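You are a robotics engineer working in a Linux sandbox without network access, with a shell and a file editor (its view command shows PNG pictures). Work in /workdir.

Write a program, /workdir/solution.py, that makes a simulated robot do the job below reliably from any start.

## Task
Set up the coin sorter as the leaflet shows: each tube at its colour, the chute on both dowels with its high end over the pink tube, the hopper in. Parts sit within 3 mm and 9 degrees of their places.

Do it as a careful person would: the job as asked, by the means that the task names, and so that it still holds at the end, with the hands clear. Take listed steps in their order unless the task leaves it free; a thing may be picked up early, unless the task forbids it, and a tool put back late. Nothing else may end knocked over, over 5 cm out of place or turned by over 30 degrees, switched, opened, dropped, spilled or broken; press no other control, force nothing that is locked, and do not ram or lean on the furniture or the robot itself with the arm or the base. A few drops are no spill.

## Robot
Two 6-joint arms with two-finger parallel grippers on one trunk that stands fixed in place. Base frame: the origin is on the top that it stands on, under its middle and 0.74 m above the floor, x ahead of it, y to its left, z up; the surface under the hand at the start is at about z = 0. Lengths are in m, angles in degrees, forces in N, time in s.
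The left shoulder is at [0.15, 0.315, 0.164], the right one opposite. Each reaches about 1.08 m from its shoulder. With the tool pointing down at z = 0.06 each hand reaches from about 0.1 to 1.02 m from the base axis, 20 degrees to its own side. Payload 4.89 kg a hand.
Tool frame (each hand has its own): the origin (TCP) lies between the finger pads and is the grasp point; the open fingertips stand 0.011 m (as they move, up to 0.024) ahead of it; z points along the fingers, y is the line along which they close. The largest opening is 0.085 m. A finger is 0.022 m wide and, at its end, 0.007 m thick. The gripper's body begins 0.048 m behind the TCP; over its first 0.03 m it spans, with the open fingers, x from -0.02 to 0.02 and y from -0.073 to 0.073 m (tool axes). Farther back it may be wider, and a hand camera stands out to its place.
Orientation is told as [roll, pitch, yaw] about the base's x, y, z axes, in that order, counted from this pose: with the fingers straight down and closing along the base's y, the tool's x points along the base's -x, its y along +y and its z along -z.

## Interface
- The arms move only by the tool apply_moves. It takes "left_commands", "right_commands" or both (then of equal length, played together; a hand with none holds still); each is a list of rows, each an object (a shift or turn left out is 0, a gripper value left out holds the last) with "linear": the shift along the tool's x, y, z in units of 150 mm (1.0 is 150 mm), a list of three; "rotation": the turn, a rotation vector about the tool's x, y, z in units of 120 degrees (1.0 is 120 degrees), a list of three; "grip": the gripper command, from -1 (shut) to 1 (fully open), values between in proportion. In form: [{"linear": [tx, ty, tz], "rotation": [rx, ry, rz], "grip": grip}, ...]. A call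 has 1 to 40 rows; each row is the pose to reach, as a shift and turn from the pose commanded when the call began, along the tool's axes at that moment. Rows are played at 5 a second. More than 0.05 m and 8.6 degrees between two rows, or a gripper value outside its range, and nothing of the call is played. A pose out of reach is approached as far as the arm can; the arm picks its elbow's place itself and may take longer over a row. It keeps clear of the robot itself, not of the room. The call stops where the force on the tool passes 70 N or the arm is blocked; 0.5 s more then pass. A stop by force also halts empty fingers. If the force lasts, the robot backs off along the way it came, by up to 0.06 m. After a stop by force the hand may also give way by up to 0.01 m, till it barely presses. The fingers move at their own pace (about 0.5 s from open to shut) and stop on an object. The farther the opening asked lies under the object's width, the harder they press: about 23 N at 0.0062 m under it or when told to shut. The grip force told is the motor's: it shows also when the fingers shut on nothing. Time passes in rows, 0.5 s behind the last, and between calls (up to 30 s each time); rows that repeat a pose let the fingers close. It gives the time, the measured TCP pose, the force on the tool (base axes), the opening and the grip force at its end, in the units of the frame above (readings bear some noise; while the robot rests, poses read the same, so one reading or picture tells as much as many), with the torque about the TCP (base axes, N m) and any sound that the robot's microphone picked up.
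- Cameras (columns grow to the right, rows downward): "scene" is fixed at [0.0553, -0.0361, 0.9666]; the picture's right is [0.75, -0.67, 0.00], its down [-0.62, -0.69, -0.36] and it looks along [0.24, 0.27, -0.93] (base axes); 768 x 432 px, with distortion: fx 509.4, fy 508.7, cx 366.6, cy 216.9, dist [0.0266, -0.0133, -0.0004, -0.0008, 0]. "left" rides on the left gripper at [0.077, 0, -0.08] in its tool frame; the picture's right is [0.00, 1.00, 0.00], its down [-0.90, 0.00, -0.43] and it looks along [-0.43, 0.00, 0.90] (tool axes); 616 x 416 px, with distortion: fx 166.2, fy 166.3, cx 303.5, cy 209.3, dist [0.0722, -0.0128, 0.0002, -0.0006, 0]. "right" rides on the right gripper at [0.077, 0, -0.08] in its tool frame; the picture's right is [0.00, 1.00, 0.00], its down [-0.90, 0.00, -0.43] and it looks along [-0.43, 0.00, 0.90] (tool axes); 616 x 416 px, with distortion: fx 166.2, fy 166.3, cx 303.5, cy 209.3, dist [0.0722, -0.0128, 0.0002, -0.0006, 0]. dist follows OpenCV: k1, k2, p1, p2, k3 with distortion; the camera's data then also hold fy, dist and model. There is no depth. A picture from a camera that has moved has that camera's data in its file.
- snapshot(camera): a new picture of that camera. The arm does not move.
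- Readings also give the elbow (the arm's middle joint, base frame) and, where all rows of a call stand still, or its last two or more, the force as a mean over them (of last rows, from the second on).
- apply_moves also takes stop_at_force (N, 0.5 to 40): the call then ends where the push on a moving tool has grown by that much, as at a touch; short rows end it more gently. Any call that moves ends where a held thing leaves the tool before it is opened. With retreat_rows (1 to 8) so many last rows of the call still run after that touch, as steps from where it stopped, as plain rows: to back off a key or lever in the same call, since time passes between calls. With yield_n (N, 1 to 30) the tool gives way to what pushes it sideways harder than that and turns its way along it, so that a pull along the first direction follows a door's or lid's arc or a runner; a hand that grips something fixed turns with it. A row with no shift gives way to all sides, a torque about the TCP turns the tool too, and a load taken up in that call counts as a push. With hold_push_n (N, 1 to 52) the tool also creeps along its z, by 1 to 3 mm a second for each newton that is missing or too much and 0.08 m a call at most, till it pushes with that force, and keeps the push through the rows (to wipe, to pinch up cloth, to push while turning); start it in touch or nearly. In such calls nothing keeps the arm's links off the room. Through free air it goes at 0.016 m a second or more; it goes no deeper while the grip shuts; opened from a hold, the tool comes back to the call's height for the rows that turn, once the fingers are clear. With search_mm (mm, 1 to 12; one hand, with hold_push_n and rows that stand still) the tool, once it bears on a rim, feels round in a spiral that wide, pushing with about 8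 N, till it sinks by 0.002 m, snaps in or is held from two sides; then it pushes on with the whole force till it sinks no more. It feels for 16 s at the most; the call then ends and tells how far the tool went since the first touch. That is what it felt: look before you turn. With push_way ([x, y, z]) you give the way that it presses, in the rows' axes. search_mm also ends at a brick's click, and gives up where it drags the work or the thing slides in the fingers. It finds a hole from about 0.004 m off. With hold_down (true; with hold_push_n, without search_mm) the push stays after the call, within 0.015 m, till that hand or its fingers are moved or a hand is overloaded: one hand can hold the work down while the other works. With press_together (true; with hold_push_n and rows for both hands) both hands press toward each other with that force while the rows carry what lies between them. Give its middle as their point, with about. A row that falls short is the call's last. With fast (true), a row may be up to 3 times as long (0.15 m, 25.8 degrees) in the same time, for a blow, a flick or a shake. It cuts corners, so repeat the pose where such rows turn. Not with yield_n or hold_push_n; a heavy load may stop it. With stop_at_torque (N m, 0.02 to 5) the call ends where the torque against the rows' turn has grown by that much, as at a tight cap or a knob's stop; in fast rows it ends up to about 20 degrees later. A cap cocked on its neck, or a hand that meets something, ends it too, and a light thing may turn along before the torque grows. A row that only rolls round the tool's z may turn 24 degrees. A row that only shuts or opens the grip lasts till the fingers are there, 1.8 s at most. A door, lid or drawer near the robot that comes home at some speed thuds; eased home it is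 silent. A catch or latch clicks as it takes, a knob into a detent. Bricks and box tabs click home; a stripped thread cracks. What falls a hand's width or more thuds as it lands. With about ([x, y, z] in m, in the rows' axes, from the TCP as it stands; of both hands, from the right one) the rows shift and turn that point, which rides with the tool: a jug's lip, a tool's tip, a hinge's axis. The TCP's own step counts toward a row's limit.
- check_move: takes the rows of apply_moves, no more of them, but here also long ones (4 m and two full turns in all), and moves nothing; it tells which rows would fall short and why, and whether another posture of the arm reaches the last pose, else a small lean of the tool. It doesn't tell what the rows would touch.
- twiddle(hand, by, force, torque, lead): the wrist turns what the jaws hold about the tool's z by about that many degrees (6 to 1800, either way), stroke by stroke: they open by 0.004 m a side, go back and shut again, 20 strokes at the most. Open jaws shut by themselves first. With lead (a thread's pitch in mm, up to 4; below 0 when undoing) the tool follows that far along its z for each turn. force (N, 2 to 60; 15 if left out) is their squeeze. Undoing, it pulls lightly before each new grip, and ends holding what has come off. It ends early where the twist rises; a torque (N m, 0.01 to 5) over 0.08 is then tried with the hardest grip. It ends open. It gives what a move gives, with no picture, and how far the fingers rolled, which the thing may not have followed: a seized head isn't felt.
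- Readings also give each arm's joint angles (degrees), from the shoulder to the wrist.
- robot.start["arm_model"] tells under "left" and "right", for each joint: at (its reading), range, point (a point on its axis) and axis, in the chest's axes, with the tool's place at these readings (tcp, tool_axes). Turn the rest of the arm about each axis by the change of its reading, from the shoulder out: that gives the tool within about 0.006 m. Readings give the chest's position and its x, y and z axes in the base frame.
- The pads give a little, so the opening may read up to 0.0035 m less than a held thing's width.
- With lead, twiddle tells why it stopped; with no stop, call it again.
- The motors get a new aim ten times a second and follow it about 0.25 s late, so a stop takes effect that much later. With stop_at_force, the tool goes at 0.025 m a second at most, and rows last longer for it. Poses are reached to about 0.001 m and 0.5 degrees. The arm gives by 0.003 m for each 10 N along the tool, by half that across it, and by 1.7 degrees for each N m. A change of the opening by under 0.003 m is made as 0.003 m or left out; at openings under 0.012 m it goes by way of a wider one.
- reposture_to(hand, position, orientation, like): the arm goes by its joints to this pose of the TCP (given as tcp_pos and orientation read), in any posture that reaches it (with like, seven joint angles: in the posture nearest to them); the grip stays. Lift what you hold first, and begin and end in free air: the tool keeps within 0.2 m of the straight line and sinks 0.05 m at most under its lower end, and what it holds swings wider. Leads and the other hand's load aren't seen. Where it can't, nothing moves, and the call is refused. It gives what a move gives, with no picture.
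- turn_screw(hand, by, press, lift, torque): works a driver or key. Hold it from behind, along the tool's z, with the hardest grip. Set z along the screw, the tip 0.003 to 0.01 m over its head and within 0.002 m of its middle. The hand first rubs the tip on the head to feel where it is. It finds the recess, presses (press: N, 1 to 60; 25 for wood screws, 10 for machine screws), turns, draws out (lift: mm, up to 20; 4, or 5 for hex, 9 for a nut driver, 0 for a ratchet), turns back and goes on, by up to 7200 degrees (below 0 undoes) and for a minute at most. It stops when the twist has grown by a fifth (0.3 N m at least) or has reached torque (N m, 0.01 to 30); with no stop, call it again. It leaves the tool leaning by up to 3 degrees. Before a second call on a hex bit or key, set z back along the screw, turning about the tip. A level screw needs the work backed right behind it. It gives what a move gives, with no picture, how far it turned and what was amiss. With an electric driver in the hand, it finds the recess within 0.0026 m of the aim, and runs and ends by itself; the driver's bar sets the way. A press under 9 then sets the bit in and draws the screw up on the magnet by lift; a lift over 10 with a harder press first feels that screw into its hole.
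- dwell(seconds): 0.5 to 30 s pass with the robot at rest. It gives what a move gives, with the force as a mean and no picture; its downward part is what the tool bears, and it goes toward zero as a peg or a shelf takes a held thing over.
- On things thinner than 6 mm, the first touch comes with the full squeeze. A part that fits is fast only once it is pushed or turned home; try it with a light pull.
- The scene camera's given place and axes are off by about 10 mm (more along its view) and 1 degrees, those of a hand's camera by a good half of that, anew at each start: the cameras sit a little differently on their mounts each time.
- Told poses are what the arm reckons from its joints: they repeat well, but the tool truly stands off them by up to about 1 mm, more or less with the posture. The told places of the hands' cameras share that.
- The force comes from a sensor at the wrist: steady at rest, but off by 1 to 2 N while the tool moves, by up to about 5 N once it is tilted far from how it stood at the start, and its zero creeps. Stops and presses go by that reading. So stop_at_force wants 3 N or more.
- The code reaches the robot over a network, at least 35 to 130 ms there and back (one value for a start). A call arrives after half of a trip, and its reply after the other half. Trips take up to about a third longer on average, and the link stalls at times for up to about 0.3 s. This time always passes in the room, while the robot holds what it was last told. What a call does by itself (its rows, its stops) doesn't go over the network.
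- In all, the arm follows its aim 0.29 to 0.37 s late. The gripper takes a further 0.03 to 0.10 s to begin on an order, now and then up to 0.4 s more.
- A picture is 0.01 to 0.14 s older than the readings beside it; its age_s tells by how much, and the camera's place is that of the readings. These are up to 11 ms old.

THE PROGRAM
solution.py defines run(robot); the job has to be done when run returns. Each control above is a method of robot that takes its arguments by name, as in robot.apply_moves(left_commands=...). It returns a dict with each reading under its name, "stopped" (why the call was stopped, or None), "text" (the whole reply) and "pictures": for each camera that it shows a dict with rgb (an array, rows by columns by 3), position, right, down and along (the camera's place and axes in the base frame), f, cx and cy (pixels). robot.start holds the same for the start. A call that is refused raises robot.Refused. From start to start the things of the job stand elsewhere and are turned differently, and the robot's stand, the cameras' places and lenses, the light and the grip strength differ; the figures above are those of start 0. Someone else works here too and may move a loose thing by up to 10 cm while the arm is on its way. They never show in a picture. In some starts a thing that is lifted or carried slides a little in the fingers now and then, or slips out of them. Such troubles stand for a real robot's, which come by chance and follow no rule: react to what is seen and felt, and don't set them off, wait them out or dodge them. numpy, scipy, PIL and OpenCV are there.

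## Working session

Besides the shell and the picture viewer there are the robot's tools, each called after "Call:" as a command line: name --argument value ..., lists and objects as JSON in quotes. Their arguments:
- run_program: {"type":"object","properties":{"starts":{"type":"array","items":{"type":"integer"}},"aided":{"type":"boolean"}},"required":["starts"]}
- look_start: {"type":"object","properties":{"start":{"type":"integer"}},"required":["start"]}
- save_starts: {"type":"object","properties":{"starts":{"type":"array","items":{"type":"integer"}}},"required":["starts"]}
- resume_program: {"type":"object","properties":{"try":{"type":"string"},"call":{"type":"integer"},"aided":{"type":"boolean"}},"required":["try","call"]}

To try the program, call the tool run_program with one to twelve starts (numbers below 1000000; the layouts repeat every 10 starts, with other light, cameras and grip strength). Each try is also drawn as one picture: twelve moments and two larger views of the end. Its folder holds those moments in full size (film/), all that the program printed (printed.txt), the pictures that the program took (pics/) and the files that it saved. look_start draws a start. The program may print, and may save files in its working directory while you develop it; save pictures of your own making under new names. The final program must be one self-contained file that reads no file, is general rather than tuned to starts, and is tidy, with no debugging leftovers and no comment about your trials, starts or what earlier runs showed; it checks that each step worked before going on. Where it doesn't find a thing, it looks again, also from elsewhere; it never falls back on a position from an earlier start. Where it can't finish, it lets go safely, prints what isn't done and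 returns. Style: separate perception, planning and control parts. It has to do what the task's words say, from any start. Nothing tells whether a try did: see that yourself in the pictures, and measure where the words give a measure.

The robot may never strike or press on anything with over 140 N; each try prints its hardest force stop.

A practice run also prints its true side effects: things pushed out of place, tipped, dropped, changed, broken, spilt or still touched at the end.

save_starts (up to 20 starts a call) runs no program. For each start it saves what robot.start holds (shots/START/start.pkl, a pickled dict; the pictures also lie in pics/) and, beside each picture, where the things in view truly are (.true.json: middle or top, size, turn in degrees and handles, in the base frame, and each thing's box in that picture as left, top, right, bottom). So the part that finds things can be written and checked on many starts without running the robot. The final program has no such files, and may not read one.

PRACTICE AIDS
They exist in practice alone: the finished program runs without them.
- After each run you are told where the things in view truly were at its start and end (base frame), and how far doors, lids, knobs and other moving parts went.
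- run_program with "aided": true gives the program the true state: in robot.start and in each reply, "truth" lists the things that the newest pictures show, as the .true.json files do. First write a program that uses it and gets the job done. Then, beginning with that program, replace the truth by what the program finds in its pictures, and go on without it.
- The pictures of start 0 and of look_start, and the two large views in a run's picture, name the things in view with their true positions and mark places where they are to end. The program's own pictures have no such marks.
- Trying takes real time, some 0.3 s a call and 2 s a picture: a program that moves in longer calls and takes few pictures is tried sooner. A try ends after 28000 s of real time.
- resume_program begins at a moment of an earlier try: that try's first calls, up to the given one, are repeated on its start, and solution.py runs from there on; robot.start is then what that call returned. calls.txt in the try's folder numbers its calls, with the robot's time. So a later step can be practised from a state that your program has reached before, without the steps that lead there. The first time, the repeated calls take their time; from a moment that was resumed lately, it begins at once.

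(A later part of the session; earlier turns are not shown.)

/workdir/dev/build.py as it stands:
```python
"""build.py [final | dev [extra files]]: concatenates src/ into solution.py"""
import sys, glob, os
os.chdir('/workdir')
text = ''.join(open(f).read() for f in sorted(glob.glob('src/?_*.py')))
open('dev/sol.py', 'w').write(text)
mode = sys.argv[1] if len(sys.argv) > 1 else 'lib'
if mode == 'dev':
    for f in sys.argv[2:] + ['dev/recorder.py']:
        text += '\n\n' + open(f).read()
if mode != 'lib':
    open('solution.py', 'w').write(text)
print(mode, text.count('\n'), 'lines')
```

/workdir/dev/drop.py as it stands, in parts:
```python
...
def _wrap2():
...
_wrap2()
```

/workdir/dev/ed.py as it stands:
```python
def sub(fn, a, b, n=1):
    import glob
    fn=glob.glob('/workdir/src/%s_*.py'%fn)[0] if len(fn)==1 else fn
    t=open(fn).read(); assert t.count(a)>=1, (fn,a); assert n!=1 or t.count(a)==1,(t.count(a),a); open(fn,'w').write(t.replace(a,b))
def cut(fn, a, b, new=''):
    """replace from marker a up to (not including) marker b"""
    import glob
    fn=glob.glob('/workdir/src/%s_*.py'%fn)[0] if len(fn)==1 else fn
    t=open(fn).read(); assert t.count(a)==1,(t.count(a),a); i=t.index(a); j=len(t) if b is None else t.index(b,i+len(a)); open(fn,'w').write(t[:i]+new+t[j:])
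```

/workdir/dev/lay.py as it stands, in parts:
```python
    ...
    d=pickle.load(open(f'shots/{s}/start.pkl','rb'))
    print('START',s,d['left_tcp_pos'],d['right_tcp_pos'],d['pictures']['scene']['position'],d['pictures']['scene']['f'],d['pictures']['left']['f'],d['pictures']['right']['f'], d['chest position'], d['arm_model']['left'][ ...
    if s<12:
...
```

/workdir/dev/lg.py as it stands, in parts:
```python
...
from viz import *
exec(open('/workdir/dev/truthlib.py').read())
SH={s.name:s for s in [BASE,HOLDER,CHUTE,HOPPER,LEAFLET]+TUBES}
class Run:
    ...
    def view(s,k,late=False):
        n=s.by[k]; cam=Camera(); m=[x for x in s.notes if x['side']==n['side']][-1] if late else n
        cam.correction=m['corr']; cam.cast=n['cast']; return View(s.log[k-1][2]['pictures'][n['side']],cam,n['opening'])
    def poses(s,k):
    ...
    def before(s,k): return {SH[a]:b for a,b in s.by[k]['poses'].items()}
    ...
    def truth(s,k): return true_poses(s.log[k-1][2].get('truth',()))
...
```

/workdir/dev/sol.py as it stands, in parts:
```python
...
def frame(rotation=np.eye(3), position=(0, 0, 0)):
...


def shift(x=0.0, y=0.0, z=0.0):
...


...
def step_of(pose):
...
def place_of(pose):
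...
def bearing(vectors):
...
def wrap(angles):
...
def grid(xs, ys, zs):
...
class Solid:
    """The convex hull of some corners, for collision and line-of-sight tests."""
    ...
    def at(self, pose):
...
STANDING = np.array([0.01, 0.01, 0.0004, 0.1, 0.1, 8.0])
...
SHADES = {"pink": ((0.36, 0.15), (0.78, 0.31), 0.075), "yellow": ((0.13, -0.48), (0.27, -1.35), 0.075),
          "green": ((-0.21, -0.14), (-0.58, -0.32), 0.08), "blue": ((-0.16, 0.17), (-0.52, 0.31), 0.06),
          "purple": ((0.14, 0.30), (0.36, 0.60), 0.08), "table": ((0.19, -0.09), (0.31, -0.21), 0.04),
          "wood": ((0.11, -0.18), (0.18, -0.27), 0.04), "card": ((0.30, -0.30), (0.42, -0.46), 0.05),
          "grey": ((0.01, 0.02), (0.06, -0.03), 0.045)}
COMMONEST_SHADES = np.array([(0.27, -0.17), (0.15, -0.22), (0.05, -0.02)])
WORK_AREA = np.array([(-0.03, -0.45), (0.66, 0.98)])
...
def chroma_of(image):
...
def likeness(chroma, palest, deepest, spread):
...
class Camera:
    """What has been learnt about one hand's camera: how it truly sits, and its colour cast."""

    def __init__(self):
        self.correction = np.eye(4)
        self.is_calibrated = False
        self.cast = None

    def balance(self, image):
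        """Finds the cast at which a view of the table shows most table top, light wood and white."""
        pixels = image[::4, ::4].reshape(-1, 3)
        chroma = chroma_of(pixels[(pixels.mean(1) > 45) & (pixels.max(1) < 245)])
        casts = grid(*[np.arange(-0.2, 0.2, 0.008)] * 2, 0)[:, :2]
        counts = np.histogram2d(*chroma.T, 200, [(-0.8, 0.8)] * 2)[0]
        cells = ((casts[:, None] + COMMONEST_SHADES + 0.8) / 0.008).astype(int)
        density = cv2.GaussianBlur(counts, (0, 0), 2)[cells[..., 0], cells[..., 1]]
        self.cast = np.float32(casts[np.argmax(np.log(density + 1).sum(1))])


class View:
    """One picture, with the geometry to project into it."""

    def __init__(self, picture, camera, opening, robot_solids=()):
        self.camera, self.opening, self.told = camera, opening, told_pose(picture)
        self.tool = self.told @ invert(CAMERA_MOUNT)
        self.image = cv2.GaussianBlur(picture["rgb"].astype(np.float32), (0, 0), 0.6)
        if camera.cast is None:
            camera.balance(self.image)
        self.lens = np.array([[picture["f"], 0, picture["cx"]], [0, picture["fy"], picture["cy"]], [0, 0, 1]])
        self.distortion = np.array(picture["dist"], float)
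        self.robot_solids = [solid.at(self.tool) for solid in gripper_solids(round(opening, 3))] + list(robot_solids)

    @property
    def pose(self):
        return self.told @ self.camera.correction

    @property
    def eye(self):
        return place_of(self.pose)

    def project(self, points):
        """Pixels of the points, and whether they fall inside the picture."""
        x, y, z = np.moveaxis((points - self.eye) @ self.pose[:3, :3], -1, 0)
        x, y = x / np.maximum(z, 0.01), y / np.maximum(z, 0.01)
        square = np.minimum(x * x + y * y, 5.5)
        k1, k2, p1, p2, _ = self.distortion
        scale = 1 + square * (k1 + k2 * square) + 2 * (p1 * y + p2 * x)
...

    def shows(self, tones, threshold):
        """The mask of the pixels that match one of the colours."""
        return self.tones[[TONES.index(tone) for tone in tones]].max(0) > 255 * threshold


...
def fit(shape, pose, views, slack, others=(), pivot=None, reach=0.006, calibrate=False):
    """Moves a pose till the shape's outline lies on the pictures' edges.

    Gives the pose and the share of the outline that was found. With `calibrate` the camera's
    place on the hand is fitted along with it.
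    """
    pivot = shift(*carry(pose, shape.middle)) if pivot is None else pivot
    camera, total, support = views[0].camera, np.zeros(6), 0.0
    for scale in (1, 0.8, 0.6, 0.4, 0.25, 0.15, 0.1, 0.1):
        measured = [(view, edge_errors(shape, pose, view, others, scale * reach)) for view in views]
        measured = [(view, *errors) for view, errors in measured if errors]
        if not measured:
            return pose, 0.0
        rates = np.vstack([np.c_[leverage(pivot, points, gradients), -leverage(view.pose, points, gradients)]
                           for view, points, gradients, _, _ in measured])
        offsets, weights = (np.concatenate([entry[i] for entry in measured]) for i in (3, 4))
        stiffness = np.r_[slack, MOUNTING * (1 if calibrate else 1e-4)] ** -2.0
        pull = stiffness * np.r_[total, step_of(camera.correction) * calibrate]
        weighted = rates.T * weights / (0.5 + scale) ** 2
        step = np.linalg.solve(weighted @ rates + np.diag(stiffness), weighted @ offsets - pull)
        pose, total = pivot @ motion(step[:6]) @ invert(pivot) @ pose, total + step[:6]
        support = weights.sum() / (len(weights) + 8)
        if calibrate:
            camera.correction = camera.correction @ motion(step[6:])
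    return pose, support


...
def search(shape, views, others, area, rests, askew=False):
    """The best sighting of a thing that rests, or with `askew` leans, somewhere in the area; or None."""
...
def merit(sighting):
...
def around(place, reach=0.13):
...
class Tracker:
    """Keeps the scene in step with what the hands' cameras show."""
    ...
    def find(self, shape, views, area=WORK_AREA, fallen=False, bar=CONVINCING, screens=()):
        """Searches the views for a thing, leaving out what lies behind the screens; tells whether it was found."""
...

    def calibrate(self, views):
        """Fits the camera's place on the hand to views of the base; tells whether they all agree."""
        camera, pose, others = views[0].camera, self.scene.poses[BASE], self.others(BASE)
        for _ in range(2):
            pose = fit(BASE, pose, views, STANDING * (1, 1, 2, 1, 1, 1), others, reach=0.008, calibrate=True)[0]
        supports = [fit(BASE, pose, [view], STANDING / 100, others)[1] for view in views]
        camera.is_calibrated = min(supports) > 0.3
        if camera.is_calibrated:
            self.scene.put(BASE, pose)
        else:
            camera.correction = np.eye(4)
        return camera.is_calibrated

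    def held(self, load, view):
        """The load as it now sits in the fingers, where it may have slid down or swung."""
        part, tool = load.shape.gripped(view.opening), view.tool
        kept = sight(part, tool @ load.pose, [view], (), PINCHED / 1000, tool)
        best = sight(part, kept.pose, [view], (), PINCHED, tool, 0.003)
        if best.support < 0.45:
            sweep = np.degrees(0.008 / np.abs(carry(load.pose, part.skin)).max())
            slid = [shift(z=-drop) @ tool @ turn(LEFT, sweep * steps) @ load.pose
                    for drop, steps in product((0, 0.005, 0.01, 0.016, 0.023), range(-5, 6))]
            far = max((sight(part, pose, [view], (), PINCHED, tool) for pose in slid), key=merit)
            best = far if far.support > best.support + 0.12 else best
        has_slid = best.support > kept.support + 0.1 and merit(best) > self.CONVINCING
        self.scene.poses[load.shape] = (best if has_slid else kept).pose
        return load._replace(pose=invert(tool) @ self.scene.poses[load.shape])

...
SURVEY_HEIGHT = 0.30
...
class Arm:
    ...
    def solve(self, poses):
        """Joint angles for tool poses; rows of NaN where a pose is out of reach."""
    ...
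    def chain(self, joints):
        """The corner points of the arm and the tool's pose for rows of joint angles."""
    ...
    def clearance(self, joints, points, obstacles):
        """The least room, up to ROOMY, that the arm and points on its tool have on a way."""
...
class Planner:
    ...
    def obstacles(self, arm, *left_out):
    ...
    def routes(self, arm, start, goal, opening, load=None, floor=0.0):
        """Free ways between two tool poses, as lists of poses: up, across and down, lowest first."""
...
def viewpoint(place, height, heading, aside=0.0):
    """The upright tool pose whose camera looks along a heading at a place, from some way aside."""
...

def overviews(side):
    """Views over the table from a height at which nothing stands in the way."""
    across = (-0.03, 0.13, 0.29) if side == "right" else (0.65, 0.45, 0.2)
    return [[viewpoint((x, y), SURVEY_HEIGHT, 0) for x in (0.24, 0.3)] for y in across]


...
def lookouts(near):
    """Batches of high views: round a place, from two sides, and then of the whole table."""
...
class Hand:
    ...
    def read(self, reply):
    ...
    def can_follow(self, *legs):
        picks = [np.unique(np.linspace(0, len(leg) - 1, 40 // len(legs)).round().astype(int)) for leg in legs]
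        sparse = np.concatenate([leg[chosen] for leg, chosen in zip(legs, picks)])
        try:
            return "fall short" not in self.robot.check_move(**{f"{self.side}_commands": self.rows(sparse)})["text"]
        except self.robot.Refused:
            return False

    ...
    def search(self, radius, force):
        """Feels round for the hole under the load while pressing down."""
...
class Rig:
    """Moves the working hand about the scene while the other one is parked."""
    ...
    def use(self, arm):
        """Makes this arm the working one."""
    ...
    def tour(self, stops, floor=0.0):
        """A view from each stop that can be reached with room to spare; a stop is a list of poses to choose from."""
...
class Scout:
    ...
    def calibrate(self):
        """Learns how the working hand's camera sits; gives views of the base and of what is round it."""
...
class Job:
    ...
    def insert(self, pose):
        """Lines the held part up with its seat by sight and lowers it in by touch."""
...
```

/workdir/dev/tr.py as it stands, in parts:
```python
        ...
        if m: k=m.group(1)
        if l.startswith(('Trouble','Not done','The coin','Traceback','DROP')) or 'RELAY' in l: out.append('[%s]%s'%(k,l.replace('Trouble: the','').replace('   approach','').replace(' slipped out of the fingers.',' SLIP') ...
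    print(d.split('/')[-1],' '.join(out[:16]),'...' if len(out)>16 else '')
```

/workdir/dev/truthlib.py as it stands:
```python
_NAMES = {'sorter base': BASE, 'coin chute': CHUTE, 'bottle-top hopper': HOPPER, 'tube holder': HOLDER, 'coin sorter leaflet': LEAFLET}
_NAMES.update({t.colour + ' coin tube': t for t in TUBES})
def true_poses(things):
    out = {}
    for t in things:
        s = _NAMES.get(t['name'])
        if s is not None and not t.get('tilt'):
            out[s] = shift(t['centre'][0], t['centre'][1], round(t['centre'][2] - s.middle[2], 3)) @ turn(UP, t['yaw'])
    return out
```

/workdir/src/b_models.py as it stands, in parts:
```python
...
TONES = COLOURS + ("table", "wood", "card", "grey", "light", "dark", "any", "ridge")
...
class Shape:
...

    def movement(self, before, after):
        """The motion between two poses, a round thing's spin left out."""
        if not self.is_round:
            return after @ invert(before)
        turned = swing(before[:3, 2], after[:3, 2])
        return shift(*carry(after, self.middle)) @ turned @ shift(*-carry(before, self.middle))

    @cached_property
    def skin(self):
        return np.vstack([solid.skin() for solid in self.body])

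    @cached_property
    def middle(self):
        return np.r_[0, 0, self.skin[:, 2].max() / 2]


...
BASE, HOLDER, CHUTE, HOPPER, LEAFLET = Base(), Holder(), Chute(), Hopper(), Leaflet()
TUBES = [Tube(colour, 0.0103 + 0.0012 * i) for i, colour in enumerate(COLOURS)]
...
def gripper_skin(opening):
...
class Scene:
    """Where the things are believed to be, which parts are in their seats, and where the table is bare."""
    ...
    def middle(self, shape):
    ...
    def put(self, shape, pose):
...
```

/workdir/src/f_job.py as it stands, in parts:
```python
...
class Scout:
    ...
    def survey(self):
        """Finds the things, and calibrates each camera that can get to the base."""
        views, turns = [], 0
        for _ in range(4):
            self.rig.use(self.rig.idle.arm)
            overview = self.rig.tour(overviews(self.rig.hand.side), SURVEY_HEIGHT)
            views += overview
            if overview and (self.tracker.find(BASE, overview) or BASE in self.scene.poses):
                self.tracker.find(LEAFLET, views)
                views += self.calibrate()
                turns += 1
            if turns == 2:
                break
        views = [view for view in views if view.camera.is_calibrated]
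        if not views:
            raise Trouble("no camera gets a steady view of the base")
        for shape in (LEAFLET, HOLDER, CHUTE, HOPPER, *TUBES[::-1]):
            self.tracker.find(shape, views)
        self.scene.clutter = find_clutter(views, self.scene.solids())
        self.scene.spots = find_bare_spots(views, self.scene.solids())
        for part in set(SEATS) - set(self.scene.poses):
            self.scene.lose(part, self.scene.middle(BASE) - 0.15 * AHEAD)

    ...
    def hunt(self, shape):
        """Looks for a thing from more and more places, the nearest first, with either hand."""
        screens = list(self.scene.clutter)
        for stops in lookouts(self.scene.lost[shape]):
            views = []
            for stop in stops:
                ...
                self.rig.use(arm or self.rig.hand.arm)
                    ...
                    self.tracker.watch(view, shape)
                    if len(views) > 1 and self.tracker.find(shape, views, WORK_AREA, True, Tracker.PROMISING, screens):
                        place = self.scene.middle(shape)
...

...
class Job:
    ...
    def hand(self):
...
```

```bash
cd /workdir; cat > /tmp/e1.py <<'EOF'
import sys; sys.path.insert(0,'/workdir/dev')
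from ed import *
sub('c','COMMONEST_SHADES = np.array([(0.27, -0.17), (0.15, -0.22), (0.05, -0.02)])','COMMONEST_SHADES = np.array([(0.265, -0.18), (0.15, -0.225), (0.055, -0.02)])')
cut('c','''        self.cast = None

    def balance''','class View:','''        self.cast, self.colours_seen = None, 0

    def balance(self, image):
        """Finds the cast at which the pictures so far show most table top, light wood and white."""
        pixels = image[::4, ::4].reshape(-1, 3)
        chroma = chroma_of(pixels[(pixels.mean(1) > 45) & (pixels.max(1) < 245)])
        self.colours_seen += np.histogram2d(*chroma.T, 200, [(-0.8, 0.8)] * 2)[0]
        casts = grid(*[np.arange(-0.2, 0.2, 0.008)] * 2, 0)[:, :2]
        cells = ((casts[:, None] + COMMONEST_SHADES + 0.8) / 0.008).astype(int)
        density = cv2.GaussianBlur(self.colours_seen, (0, 0), 2)[cells[..., 0], cells[..., 1]]
        self.cast = tuple(casts[np.argmax(np.log(density + 1).sum(1))])


def tone_maps(image, cast):
    """One map for each colour: how well the pixels match it, from 0 to 255."""
    chroma, brightness = chroma_of(image) - np.float32(cast), image.mean(-1)
    lit = np.clip((brightness - 8) / 14, 0, 1)
    maps = {tone: lit * likeness(chroma, *SHADES[tone]) for tone in SHADES}
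    maps["grey"] *= np.clip((brightness - 30) / 30, 0, 1)
    return np.array([np.uint8(255 * maps[tone]) for tone in TONES[:len(SHADES)]])


''')
sub('c','''        if camera.cast is None:
            camera.balance(self.image)
''','''        self.cast = self.maps = None
        if not camera.is_calibrated:
            camera.balance(self.image)
''')
cut('c','''    @cached_property
    def tones(self):''','    def shows(self','''    @property
    def tones(self):
        if self.cast != self.camera.cast:
            self.cast, self.maps = self.camera.cast, tone_maps(self.image, self.camera.cast)
        return self.maps

''')
cut('c','    def calibrate(self, views):','    def held(self','''    def calibrate(self, views):
        """Fits the camera's place on the hand to views of the base; tells whether they all agree."""
        camera, others = views[0].camera, self.others(BASE)
        sightings = [search(BASE, [view], others, around(self.scene.middle(BASE)), BASE.stands) for view in views]
        found = [(sighting, view) for sighting, view in zip(sightings, views) if merit(sighting) > self.CONVINCING]
        if len(found) < 3:
            return False
        rates = np.vstack([np.c_[np.eye(2), -view.told[:2, :2]] for _, view in found] + [0.1 * np.eye(4)[2:]])
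        places = np.concatenate([sighting.pose[:2, 3] for sighting, _ in found] + [(0, 0)])
        place, offset = np.split(np.linalg.lstsq(rates, places)[0], 2)
        camera.correction = shift(*offset)
        pose = frame(max(sightings, key=merit).pose[:3, :3], (*place, 0))
        for _ in range(2):
            pose = fit(BASE, pose, views, STANDING * (1, 1, 2, 1, 1, 1), others, reach=0.008, calibrate=True)[0]
        supports = [fit(BASE, pose, [view], STANDING / 100, others)[1] for view in views]
        camera.is_calibrated = min(supports) > 0.3
        if camera.is_calibrated:
            self.scene.put(BASE, pose)
        else:
            camera.correction = np.eye(4)
        return camera.is_calibrated

''')
sub('/workdir/dev/lg.py',"cam.cast=n['cast'];","cam.cast=tuple(n['cast']); cam.is_calibrated=True;")
EOF
python /tmp/e1.py; python dev/build.py; cd dev; cat > t28.py <<'EOF'
from lg import *
import os,re,time
for d in sorted(glob.glob('/workdir/runs/%s'%sys.argv[1])):
    if not os.path.exists(d+'/log.pkl'): continue
    r=Run(d.split('/')[-1]); cams={s:Camera() for s in ('left','right')}; V={}
    cal=[(int(m[1]),m[2]) for m in re.finditer(r'\[(\d+)\] calibrate (.*)',open(d+'/trace.txt').read())]
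    if not cal: continue
    for k in sorted(r.by):
        if k>cal[-1][0]: break
        n=r.by[k]; cam=cams[n['side']]; V[k]=View(r.log[k-1][2]['pictures'][n['side']],cam,n['opening'])
        if k in dict(cal):
            ks=[j for j in V if j<=k and r.by[j]['side']==n['side']][-6:]
            sc=Scene(); sc.poses=r.before(k); sc.poses.pop(LEAFLET,None); tr=Tracker(sc); cam.correction=np.eye(4); t=time.time()
            ok=tr.calibrate([V[j] for j in ks]); T=r.truth(k)[BASE]
            print(d[-7:],k,n['side'],ok,(step_of(cam.correction)*[1e3,1e3,1e3,1,1,1]).round(1),(1e3*place_of(sc.poses[BASE]-T)).round(1),np.round(cam.cast,2),'%.0fs'%(time.time()-t),'| was',dict(cal)[k][:44],flush=True)
            cam.is_calibrated=False
EOF
python t28.py 020_start48; python t28.py '020_start4[0-3]'
```

```text
lib 1885 lines
start48 34 right True [-4.2  4.8  4.1 -0.5  1.4 -0.1] [-1.  -0.2  0.4] [ 0.05 -0.06] 6s | was False [0. 0. 0. 0. 0. 0.] err 32.3 30.0 -0.2
start48 59 right True [-4.1  5.3  4.  -0.5  1.4 -0.2] [-0.9 -0.1  0.8] [ 0.05 -0.06] 6s | was False [0. 0. 0. 0. 0. 0.] err -10.3 -2.1 1.7
start48 84 right True [-4.   5.   4.2 -0.5  1.4 -0.1] [-1.  -0.2  0.6] [ 0.05 -0.06] 7s | was False [0. 0. 0. 0. 0. 0.] err -9.7 -2.4 1.7 
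start48 120 left True [ 2.4  6.7 -1.1 -0.5  0.1  1. ] [0.  1.  0.8] [ 0.07 -0.09] 8s | was False [0. 0. 0. 0. 0. 0.] err -8.6 -3.5 -0.4
start48 144 left True [ 2.3  6.5 -1.3 -0.5  0.2  0.8] [-0.1  1.1  1. ] [ 0.07 -0.09] 8s | was True [ 2.3  6.5 -1.2 -0.5  0.2  0.8] err 0.1
start40 34 right True [  3.3  -2.2 -11.5  -0.6   0.7   1.1] [0.7 0.5 0.4] [ 0.01 -0.02] 7s | was True [  3.3  -2.2 -11.5  -0.6   0.7   1.1] e
start40 76 left True [-1.4  3.   2.2 -0.3 -0.6 -0.1] [-0.1 -1.1  0.5] [ 0.02 -0.04] 7s | was True [-1.4  3.2  2.2 -0.3 -0.6 -0.1] err -0.
start41 34 right True [-1.   1.8  2.7  0.1 -0.1 -0.2] [-0.7  0.2  0.4] [-0.02 -0.06] 6s | was True [-1.   1.8  2.7  0.1 -0.1 -0.2] err -0.
start41 80 left True [ -0.3   0.6 -11.4  -0.    0.2  -1.2] [-1.  -0.3  0.2] [ 0.02 -0.07] 7s | was True [ -0.3   0.6 -11.4  -0.    0.2  -1.2] e
start42 34 right True [ 0.2  3.6  0.7 -0.2 -0.2 -0.2] [-0.3  0.1 -0.6] [-0.02  0.02] 6s | was False [0. 0. 0. 0. 0. 0.] err 21.1 62.7 -0.9
start42 59 right True [-0.2  3.3  0.4 -0.4 -0.1 -0.2] [-0.2  0.1 -0.2] [-0.02  0.02] 7s | was True [-0.2  3.3  0.4 -0.4 -0.1 -0.2] err -0.
start42 104 left True [-0.2  3.3 -1.6  0.4  0.3 -0.3] [-0.6  0.4 -0.1] [ 0.01 -0.02] 7s | was True [-0.2  3.3 -1.6  0.4  0.3 -0.3] err -0.
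start43 34 right True [-2.8 -3.   3.7  0.4  0.4 -0.5] [-0.3  0.3  0.5] [-0.05  0.06] 6s | was True [-2.8 -3.   3.7  0.4  0.4 -0.5] err -0.
start43 79 left True [-0.3  0.9 -7.6 -0.   0.1  0.4] [ 0.   0.6 -0. ] [-0.01  0.02] 6s | was True [-0.3  0.9 -7.6 -0.   0.1  0.4] err -0.
```

```bash
cd /workdir/dev; cat > t29.py <<'EOF'
from lg import *
import os,re,time
for d in sorted(glob.glob('/workdir/runs/01[4-9]*')+glob.glob('/workdir/runs/020*'))[int(sys.argv[1])::2]:
    if not os.path.exists(d+'/log.pkl'): continue
    r=Run(d.split('/')[-1]); out=[]
    if r.log[0][0]=='skipped': continue
    for side in ('right','left'):
        ks=[k for k in sorted(r.by) if r.by[k]['side']==side][:3]; cam=Camera()
        if len(ks)<3: continue
        V=[View(r.log[k-1][2]['pictures'][side],cam,r.by[k]['opening']) for k in ks]
        T={}; [T.update(r.truth(k)) for k in sorted(r.by)[:12][::-1]]
        if LEAFLET not in T: continue
        s=search(LEAFLET,V,[x.at(T[BASE]) for x in BASE.body],WORK_AREA,LEAFLET.stands)
        out.append('%s c%.2f s%.2f m%.2f err %4.0f %4.0f %4.0f'%(side[0],s.colour,s.support,merit(s),*(1e3*place_of(s.pose-T[LEAFLET]))[:2],wrap(bearing(s.pose[:,0])-bearing(T[LEAFLET][:,0]))))
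    print(d[-11:],' | '.join(out),flush=True)
EOF
python t29.py 0 > /tmp/o0 & python t29.py 1 > /tmp/o1; wait; cat /tmp/o0 /tmp/o1 | sort
```

```text
/014_start3 r c0.97 s0.56 m0.83 err   -5   -8    1 | l c0.94 s0.40 m0.65 err    1    0   -0
/014_start5 r c0.97 s0.67 m0.94 err    2   -0   -0 | l c0.86 s0.34 m0.55 err    6  -12    0
/017_start7 r c0.98 s0.51 m0.79 err   -2   -8   -0 | l c0.91 s0.52 m0.74 err   -6    6    0
/017_start8 r c0.98 s0.65 m0.93 err   -2   -4   -0
018_start20 r c0.95 s0.70 m0.96 err    2    4    1 | l c0.96 s0.20 m0.48 err   -3    1   -0
018_start21 r c0.92 s0.30 m0.55 err   -1    4   -2 | l c0.97 s0.31 m0.59 err   -2   -4   -1
018_start23 r c0.91 s0.47 m0.70 err    1   -9    1 | l c0.95 s0.44 m0.70 err   -4   12    1
018_start25 r c0.95 s0.65 m0.90 err    3    2    0 | l c0.92 s0.36 m0.61 err    1    1   -1
018_start26 r c0.91 s0.53 m0.76 err   -3    5    1 | l c0.96 s0.62 m0.88 err   -0    1    0
018_start28 r c0.98 s0.66 m0.94 err   -7    2   -0
018_start29 r c0.98 s0.47 m0.75 err   -1   -3   -1 | l c0.99 s0.31 m0.60 err   -2   -2   -0
018_start34 r c0.98 s0.74 m1.02 err   -3    3   -0 | l c0.89 s0.47 m0.68 err    2   -8    0
019_start32 r c0.95 s0.55 m0.81 err   -4    7   -1 | l c0.73 s0.14 m0.32 err  -44 -304  -22
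019_start37 r c0.90 s0.42 m0.65 err   -3    3   -0 | l c0.98 s0.68 m0.96 err    2    2    0
020_start40 r c0.97 s0.36 m0.63 err   -2   -5    1 | l c0.98 s0.57 m0.86 err   -7    5   -0
020_start41 r c0.97 s0.66 m0.93 err   -2    1   -1 | l c0.98 s0.30 m0.59 err   -9    3   -1
020_start42 r c0.98 s0.62 m0.89 err   -7    0   -1 | l c0.97 s0.43 m0.71 err   -5   -3   -1
020_start43 r c0.94 s0.38 m0.64 err   10   -5   -0 | l c0.97 s0.59 m0.87 err   -0    4    0
020_start44 r c0.94 s0.77 m1.00 err   -5   -1   -0 | l c0.98 s0.40 m0.69 err    1    6    0
020_start45 r c0.98 s0.50 m0.79 err   -2   -5    0 | l c0.96 s0.42 m0.69 err    2    3   -1
020_start46 r c0.97 s0.58 m0.85 err    2  -11   -0 | l c0.95 s0.59 m0.85 err   10  -15    0
020_start47 r c0.75 s0.26 m0.42 err    7   30    0 | l c0.96 s0.34 m0.61 err   -2    7    2
020_start48 r c0.96 s0.62 m0.88 err  -11   -6   -0 | l c0.96 s0.27 m0.55 err   -5    1   -0
020_start49 r c0.97 s0.75 m1.02 err    6   -1    0 | l c0.95 s0.38 m0.65 err   -3    0   -1
```

```bash
cd /workdir/dev; tail -12 ../runs/020_start48/calls.txt | cut -c1-200; cat > t30.py <<'EOF'
from lg import *
r=Run('020_start48'); k=max(r.by); n=r.by[k]; st=n['state']
class R: start=r.start
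sc=Scene(); rig=Rig(R,sc); sc.poses=r.before(k); sc.clutter=[Solid(c) for c in st['clutter']]
arm=[h for h in (rig.hand,rig.idle) if h.side==st['active']][0].arm; aim=st['hands'][st['active']]['aim']
print(k,step_of(aim).round(2),arm.solve(aim[None]).round(0))
goal=arm.chain(arm.parked[None])[1][0]
print({s.name:place_of(p).round(2) for s,p in sc.poses.items()})
print(len(list(rig.planner.routes(arm,aim,goal,0.085,None,0.3))))
for j in range(k-3,len(r.log)): print(j,r.log[j][0],r.log[j][2].get('text','')[:300].replace('\n',' ') if r.log[j][0]=='check_move' else r.log[j][2].get('left_tcp_pos'))
for i,o in enumerate(rig.planner.obstacles(arm)):
    c=arm.clearance(arm.solve(aim[None]),gripper_skin(0.085),[o])
    if c<0.03: print(i,c,o.corners.min(0).round(2),o.corners.max(0).round(2))
EOF
python t30.py
```

```text
503 929.1 s apply_moves
504 929.2 s snapshot
505 929.5 s check_move
506 932.2 s apply_moves
507 932.3 s snapshot
508 934.4 s check_move
509 938.7 s apply_moves
510 938.8 s snapshot
511 938.9 s check_move
512 943.6 s apply_moves
513 943.8 s snapshot
514 950.8 s dwell
513 [ 4.7000e-01  4.0000e-02  3.0000e-01  9.0000e-02  1.7994e+02 -0.0000e+00] [[-29.   7.  89.  96.  90. -29.]]
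{'base': array([ 0.29,  0.18, -0.  ]), 'leaflet': array([0.3 , 0.59, 0.  ]), 'holder': array([0.21, 0.18, 0.  ]), 'chute': array([0.29, 0.18, 0.08]), 'blue tube': array([0.3 , 0.12, 0.02]), 'yellow tube': array([0.29, 0.2 , 0.02]), 'pink tube': array([0.29, 0.23, 0.02]), 'purple tube': array([0.3 , 0.09, 0.02]), 'green tube': array([0.29, 0.16, 0.02]), 'hopper': array([ 0.51,  0.31, -0.  ])}
167
510 check_move every row is in reach
511 apply_moves [0.4692, 0.0397, 0.2998]
512 snapshot None
513 dwell [0.4692, 0.0398, 0.2998]
```

```bash
cd /workdir/dev; cat > t31.py <<'EOF'
import glob,re,numpy as np,os
for d in sorted(glob.glob('/workdir/runs/%s'%(__import__('sys').argv+['0[12][089]*'])[1])):
    if not os.path.exists(d+'/trace.txt'): continue
    t=open(d+'/trace.txt').read()
    cal=[np.mean([float(x) for x in m.split()]) for m in re.findall(r'calibrate True.*\[([^\]]*)\]',t)]
    M=np.array([[float(x) for x in m] for m in re.findall(r'(?:confirm|sits) [a-z ]*(?:True|False) c(\S+) s(\S+) m(\S+)',t)])
    if len(M): print(d[-11:],np.round(cal,2),'n',len(M),'colour %.2f support %.2f merit %.2f  p10 %.2f min %.2f'%(*np.median(M,0),np.percentile(M[:,2],10),M[:,2].min()),'False',len(re.findall(r'(?:confirm|sits) [a-z ]*False',t)),re.findall(r'approach [a-z ]*(left|right)',t).count('left'))
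EOF
python t31.py; python lg.py 020_start47 $(grep "confirm chute\|sits hopper" ../runs/020_start47/trace.txt | tail -4 | sed 's/ *\[\([0-9]*\)\].*/\1/')
```

```text
018_start20 [0.72] n 67 colour 0.76 support 0.41 merit 0.58  p10 0.08 min 0.07 False 26 0
018_start21 [0.69 0.68] n 54 colour 0.85 support 0.41 merit 0.61  p10 0.50 min 0.39 False 0 5
018_start23 [0.7  0.52] n 48 colour 0.84 support 0.52 merit 0.66  p10 0.59 min 0.09 False 1 2
018_start25 [0.7  0.62] n 43 colour 0.83 support 0.54 merit 0.68  p10 0.58 min 0.53 False 0 4
018_start26 [0.74] n 55 colour 0.84 support 0.52 merit 0.69  p10 0.44 min 0.11 False 4 11
018_start28 [0.6] n 42 colour 0.85 support 0.35 merit 0.55  p10 0.40 min 0.15 False 2 0
018_start29 [0.74 0.52] n 43 colour 0.86 support 0.48 merit 0.66  p10 0.53 min 0.16 False 2 2
018_start34 [0.74 0.61] n 44 colour 0.82 support 0.56 merit 0.71  p10 0.63 min 0.53 False 0 3
019_start32 [0.75 0.74] n 35 colour 0.87 support 0.55 merit 0.74  p10 0.60 min 0.51 False 0 3
019_start37 [0.64 0.73] n 43 colour 0.81 support 0.43 merit 0.57  p10 0.44 min 0.37 False 0 2
020_start40 [0.73 0.71] n 43 colour 0.86 support 0.52 merit 0.69  p10 0.54 min 0.48 False 0 5
020_start41 [0.7  0.72] n 43 colour 0.83 support 0.47 merit 0.64  p10 0.48 min 0.40 False 0 2
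020_start42 [0.72 0.71] n 44 colour 0.85 support 0.54 merit 0.69  p10 0.58 min 0.48 False 0 2
020_start43 [0.6  0.65] n 43 colour 0.82 support 0.47 merit 0.62  p10 0.49 min 0.41 False 0 2
020_start44 [0.68 0.71] n 47 colour 0.78 support 0.54 merit 0.64  p10 0.51 min 0.35 False 1 2
020_start45 [0.72 0.74] n 45 colour 0.82 support 0.56 merit 0.66  p10 0.55 min 0.38 False 0 5
020_start46 [0.74] n 44 colour 0.87 support 0.54 merit 0.72  p10 0.57 min 0.45 False 0 8
020_start47 [0.7  0.54] n 46 colour 0.80 support 0.41 merit 0.61  p10 0.45 min 0.27 False 1 3
020_start48 [0.72] n 51 colour 0.66 support 0.52 merit 0.54  p10 0.36 min 0.24 False 5 8
020_start49 [0.69 0.73] n 51 colour 0.85 support 0.44 merit 0.63  p10 0.50 min 0.42 False 0 3
```

View /workdir/dev/a.png

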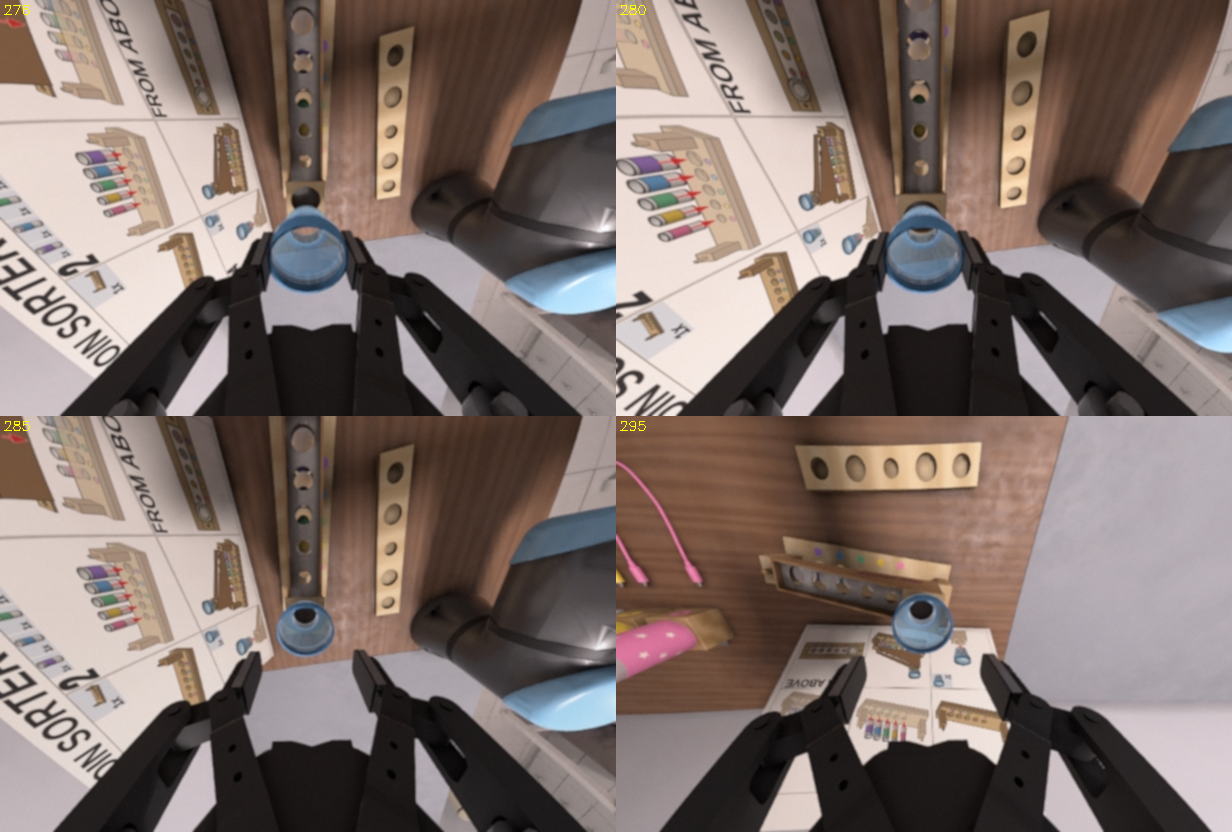

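```bash
cd /workdir; cat > /tmp/e1.py <<'EOF'
import sys; sys.path.insert(0,'/workdir/dev')
from ed import *
sub('c','''    """What has been learnt about one hand's camera: how it truly sits, and its colour cast."""

    def __init__(self):
        self.correction = np.eye(4)
''','''    """What has been learnt about one hand's camera: how it truly sits, how sharp it is, and its colour cast."""

    def __init__(self):
        self.correction, self.sharpness = np.eye(4), 1.0
''')
sub('c','''        support = weights.sum() / (len(weights) + 8)
''','''        support = weights.sum() / (len(weights) + 8) / np.mean([view.camera.sharpness for view in views])
''')
sub('c','''        if camera.is_calibrated:
            self.scene.put(BASE, pose)
''','''        if camera.is_calibrated:
            camera.sharpness = min(np.mean(supports) / 0.72, 1)
            self.scene.put(BASE, pose)
''')
cut('f','        views, turns = [], 0','        views = [view for view in views if view.camera.is_calibrated]','''        views, tried = [], set()
        for attempt in range(6):
            self.rig.use(self.rig.idle.arm)
            if self.rig.hand.camera.is_calibrated:
                continue
            overview = self.rig.tour(overviews(self.rig.hand.side, attempt // 2), SURVEY_HEIGHT)
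            views += overview
            if overview:
                self.tracker.find(BASE, overview)
                self.tracker.find(LEAFLET, views[-9:])
            if BASE in self.scene.poses and (LEAFLET in self.scene.poses or attempt > 2):
                views += self.calibrate()
                tried.add(self.rig.hand)
            if len(tried) == 2 and self.rig.arms:
                break
''')
sub('d','''def overviews(side):
    """Views over the table from a height at which nothing stands in the way."""
    across = (-0.03, 0.13, 0.29) if side == "right" else (0.65, 0.45, 0.2)
    return [[viewpoint((x, y), SURVEY_HEIGHT, 0) for x in (0.24, 0.3)] for y in across]
''','''def overviews(side, number):
    """One of three sets of views over the table, from a height at which nothing stands in the way."""
    across = (-0.03, 0.13, 0.29) if side == "right" else (0.65, 0.45, 0.2)
    ahead, heading = ((0.24, 0), (0.36, 60), (0.36, -60))[number]
    return [[viewpoint((x, y), SURVEY_HEIGHT, heading) for x in (ahead, ahead + 0.06)] for y in across]
''')
sub('f','''        screens = list(self.scene.clutter)
        for stops in lookouts(self.scene.lost[shape]):
''','''        near, screens = self.scene.lost[shape], list(self.scene.clutter)
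        area, bar = (around(near, 0.2), Tracker.CONVINCING) if shape is BASE else (WORK_AREA, Tracker.PROMISING)
        for stops in lookouts(near):
''')
sub('f','self.tracker.find(shape, views, WORK_AREA, True, Tracker.PROMISING, screens)','self.tracker.find(shape, views, area, True, bar, screens)')
EOF
python /tmp/e1.py; python dev/build.py; sed -n '/def survey/,/def hunt/p' src/f_job.py
```

```text
lib 1892 lines
    def survey(self):
        """Finds the things, and calibrates each camera that can get to the base."""
        views, tried = [], set()
        for attempt in range(6):
            self.rig.use(self.rig.idle.arm)
            if self.rig.hand.camera.is_calibrated:
                continue
            overview = self.rig.tour(overviews(self.rig.hand.side, attempt // 2), SURVEY_HEIGHT)
            views += overview
            if overview:
                self.tracker.find(BASE, overview)
                self.tracker.find(LEAFLET, views[-9:])
            if BASE in self.scene.poses and (LEAFLET in self.scene.poses or attempt > 2):
                views += self.calibrate()
                tried.add(self.rig.hand)
            if len(tried) == 2 and self.rig.arms:
                break
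        views = [view for view in views if view.camera.is_calibrated]
        if not views:
            raise Trouble("no camera gets a steady view of the base")
        for shape in (LEAFLET, HOLDER, CHUTE, HOPPER, *TUBES[::-1]):
            self.tracker.find(shape, views)
        self.scene.clutter = find_clutter(views, self.scene.solids())
        self.scene.spots = find_bare_spots(views, self.scene.solids())
        for part in set(SEATS) - set(self.scene.poses):
            self.scene.lose(part, self.scene.middle(BASE) - 0.15 * AHEAD)

    def calibrate(self):
        """Learns how the working hand's camera sits; gives views of the base and of what is round it."""
        for _ in range(3):
            views = self.rig.tour(calibration_poses(self.scene.poses[BASE]))
            if len(views) < 3:
                break
            if self.tracker.calibrate(views):
                return views[::2] + self.rig.tour(surroundings(self.scene.middle(BASE)))
            views = self.rig.tour([viewpoints(self.scene.middle(BASE), (0.24, SURVEY_HEIGHT))])
            if views:
                self.tracker.confirm(BASE, views)
        return []

    def hunt(self, shape):
```

```bash
cd /workdir; grep -B1 -h "slipped out" runs/*/trace.txt | grep -v "^--" | cut -c1-170 | paste - - | sed 's/stopped in row/row/; s/Trouble: //; s/F \[[^]]*\]//' | cut -c1-230; cat dev/tr.py
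```

```text
  File "solution.py", line 1218, in send	    raise Trouble(f"the {name} slipped out of the fingers")
<run_path>.the purple tube slipped out of the fingers	   [117] t226 right {} [0.2133, 0.0022, 0.1071]  w 0.0 row 6 (right hand): the held thing left the tool; []
the yellow tube slipped out of the fingers.	   [132] t249 right {} [0.282, 0.1557, 0.1331]  w 0.0195 row 10 (right hand): the held thing left the tool []
the blue tube slipped out of the fingers.	   [100] t205 right {} [0.2852, 0.221, 0.1331]  w 0.0189 row 12 (right hand): the held thing left the tool []
the blue tube slipped out of the fingers.	   [145] t294 left {} [0.297, 0.2262, 0.0799]  w 0.0189 row 6 (left hand): the held thing left the tool;  []
the blue tube slipped out of the fingers.	   [150] t258 right {} [0.2021, 0.1781, 0.1256]  w 0.0116 row 9 (right hand): the held thing left the tool; []
the pink tube slipped out of the fingers.	   [194] t335 right {} [0.1269, 0.2213, 0.1124]  w 0.0112 row 7 (right hand): the held thing left the tool; []
the pink tube slipped out of the fingers.	   [297] t500 left {} [0.2267, 0.5505, 0.1567]  w 0.0504 row 8 (left hand): the held thing left the tool;  []
the hopper slipped out of the fingers.	   [102] t231 right {} [0.2421, 0.335, 0.1291]  w 0.0211 row 7 (right hand): the held thing left the tool; []
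the purple tube slipped out of the fingers.	   [181] t336 left {} [0.278, 0.1054, 0.1388]  w 0.0137 row 13 (left hand): the held thing left the tool; []
the yellow tube slipped out of the fingers.	   [176] t328 right {} [0.2602, -0.0484, 0.1448]  w 0.0137 row 7 (right hand): the held thing left the tool; []
the yellow tube slipped out of the fingers.	
import sys,glob,re
for n in sys.argv[1:]:
  for d in sorted(glob.glob('/workdir/runs/%s*'%n)):
    try: L=open(d+'/trace.txt').read().split('\n')
    except Exception: print(d,'no trace',open(d+'/printed.txt').read()[-400:]); continue
    k=0; out=[]
    for l in L:
        m=re.match(r'\s+\[(\d+)\]',l)
        if m: k=m.group(1)
        if l.startswith(('Trouble','Not done','The coin','Traceback','DROP')) or 'RELAY' in l: out.append('[%s]%s'%(k,l.replace('Trouble: the','').replace('   approach','').replace(' slipped out of the fingers.',' SLIP')[:62]))
    print(d.split('/')[-1],' '.join(out[:16]),'...' if len(out)>16 else '')
```

```bash
cd /workdir; cat > dev/drop0.py <<'EOF'
import time as _tm
_r = np.random.default_rng(int(_tm.time() * 1000) % 2 ** 31)
_DROP = [str(_r.choice([t.name for t in TUBES])), str(_r.choice(['chute', 'hopper']))]
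_LIMIT = 1100
EOF
./dev/mk dev/drop0.py dev/drop.py
```

```text
dev 2057 lines
```

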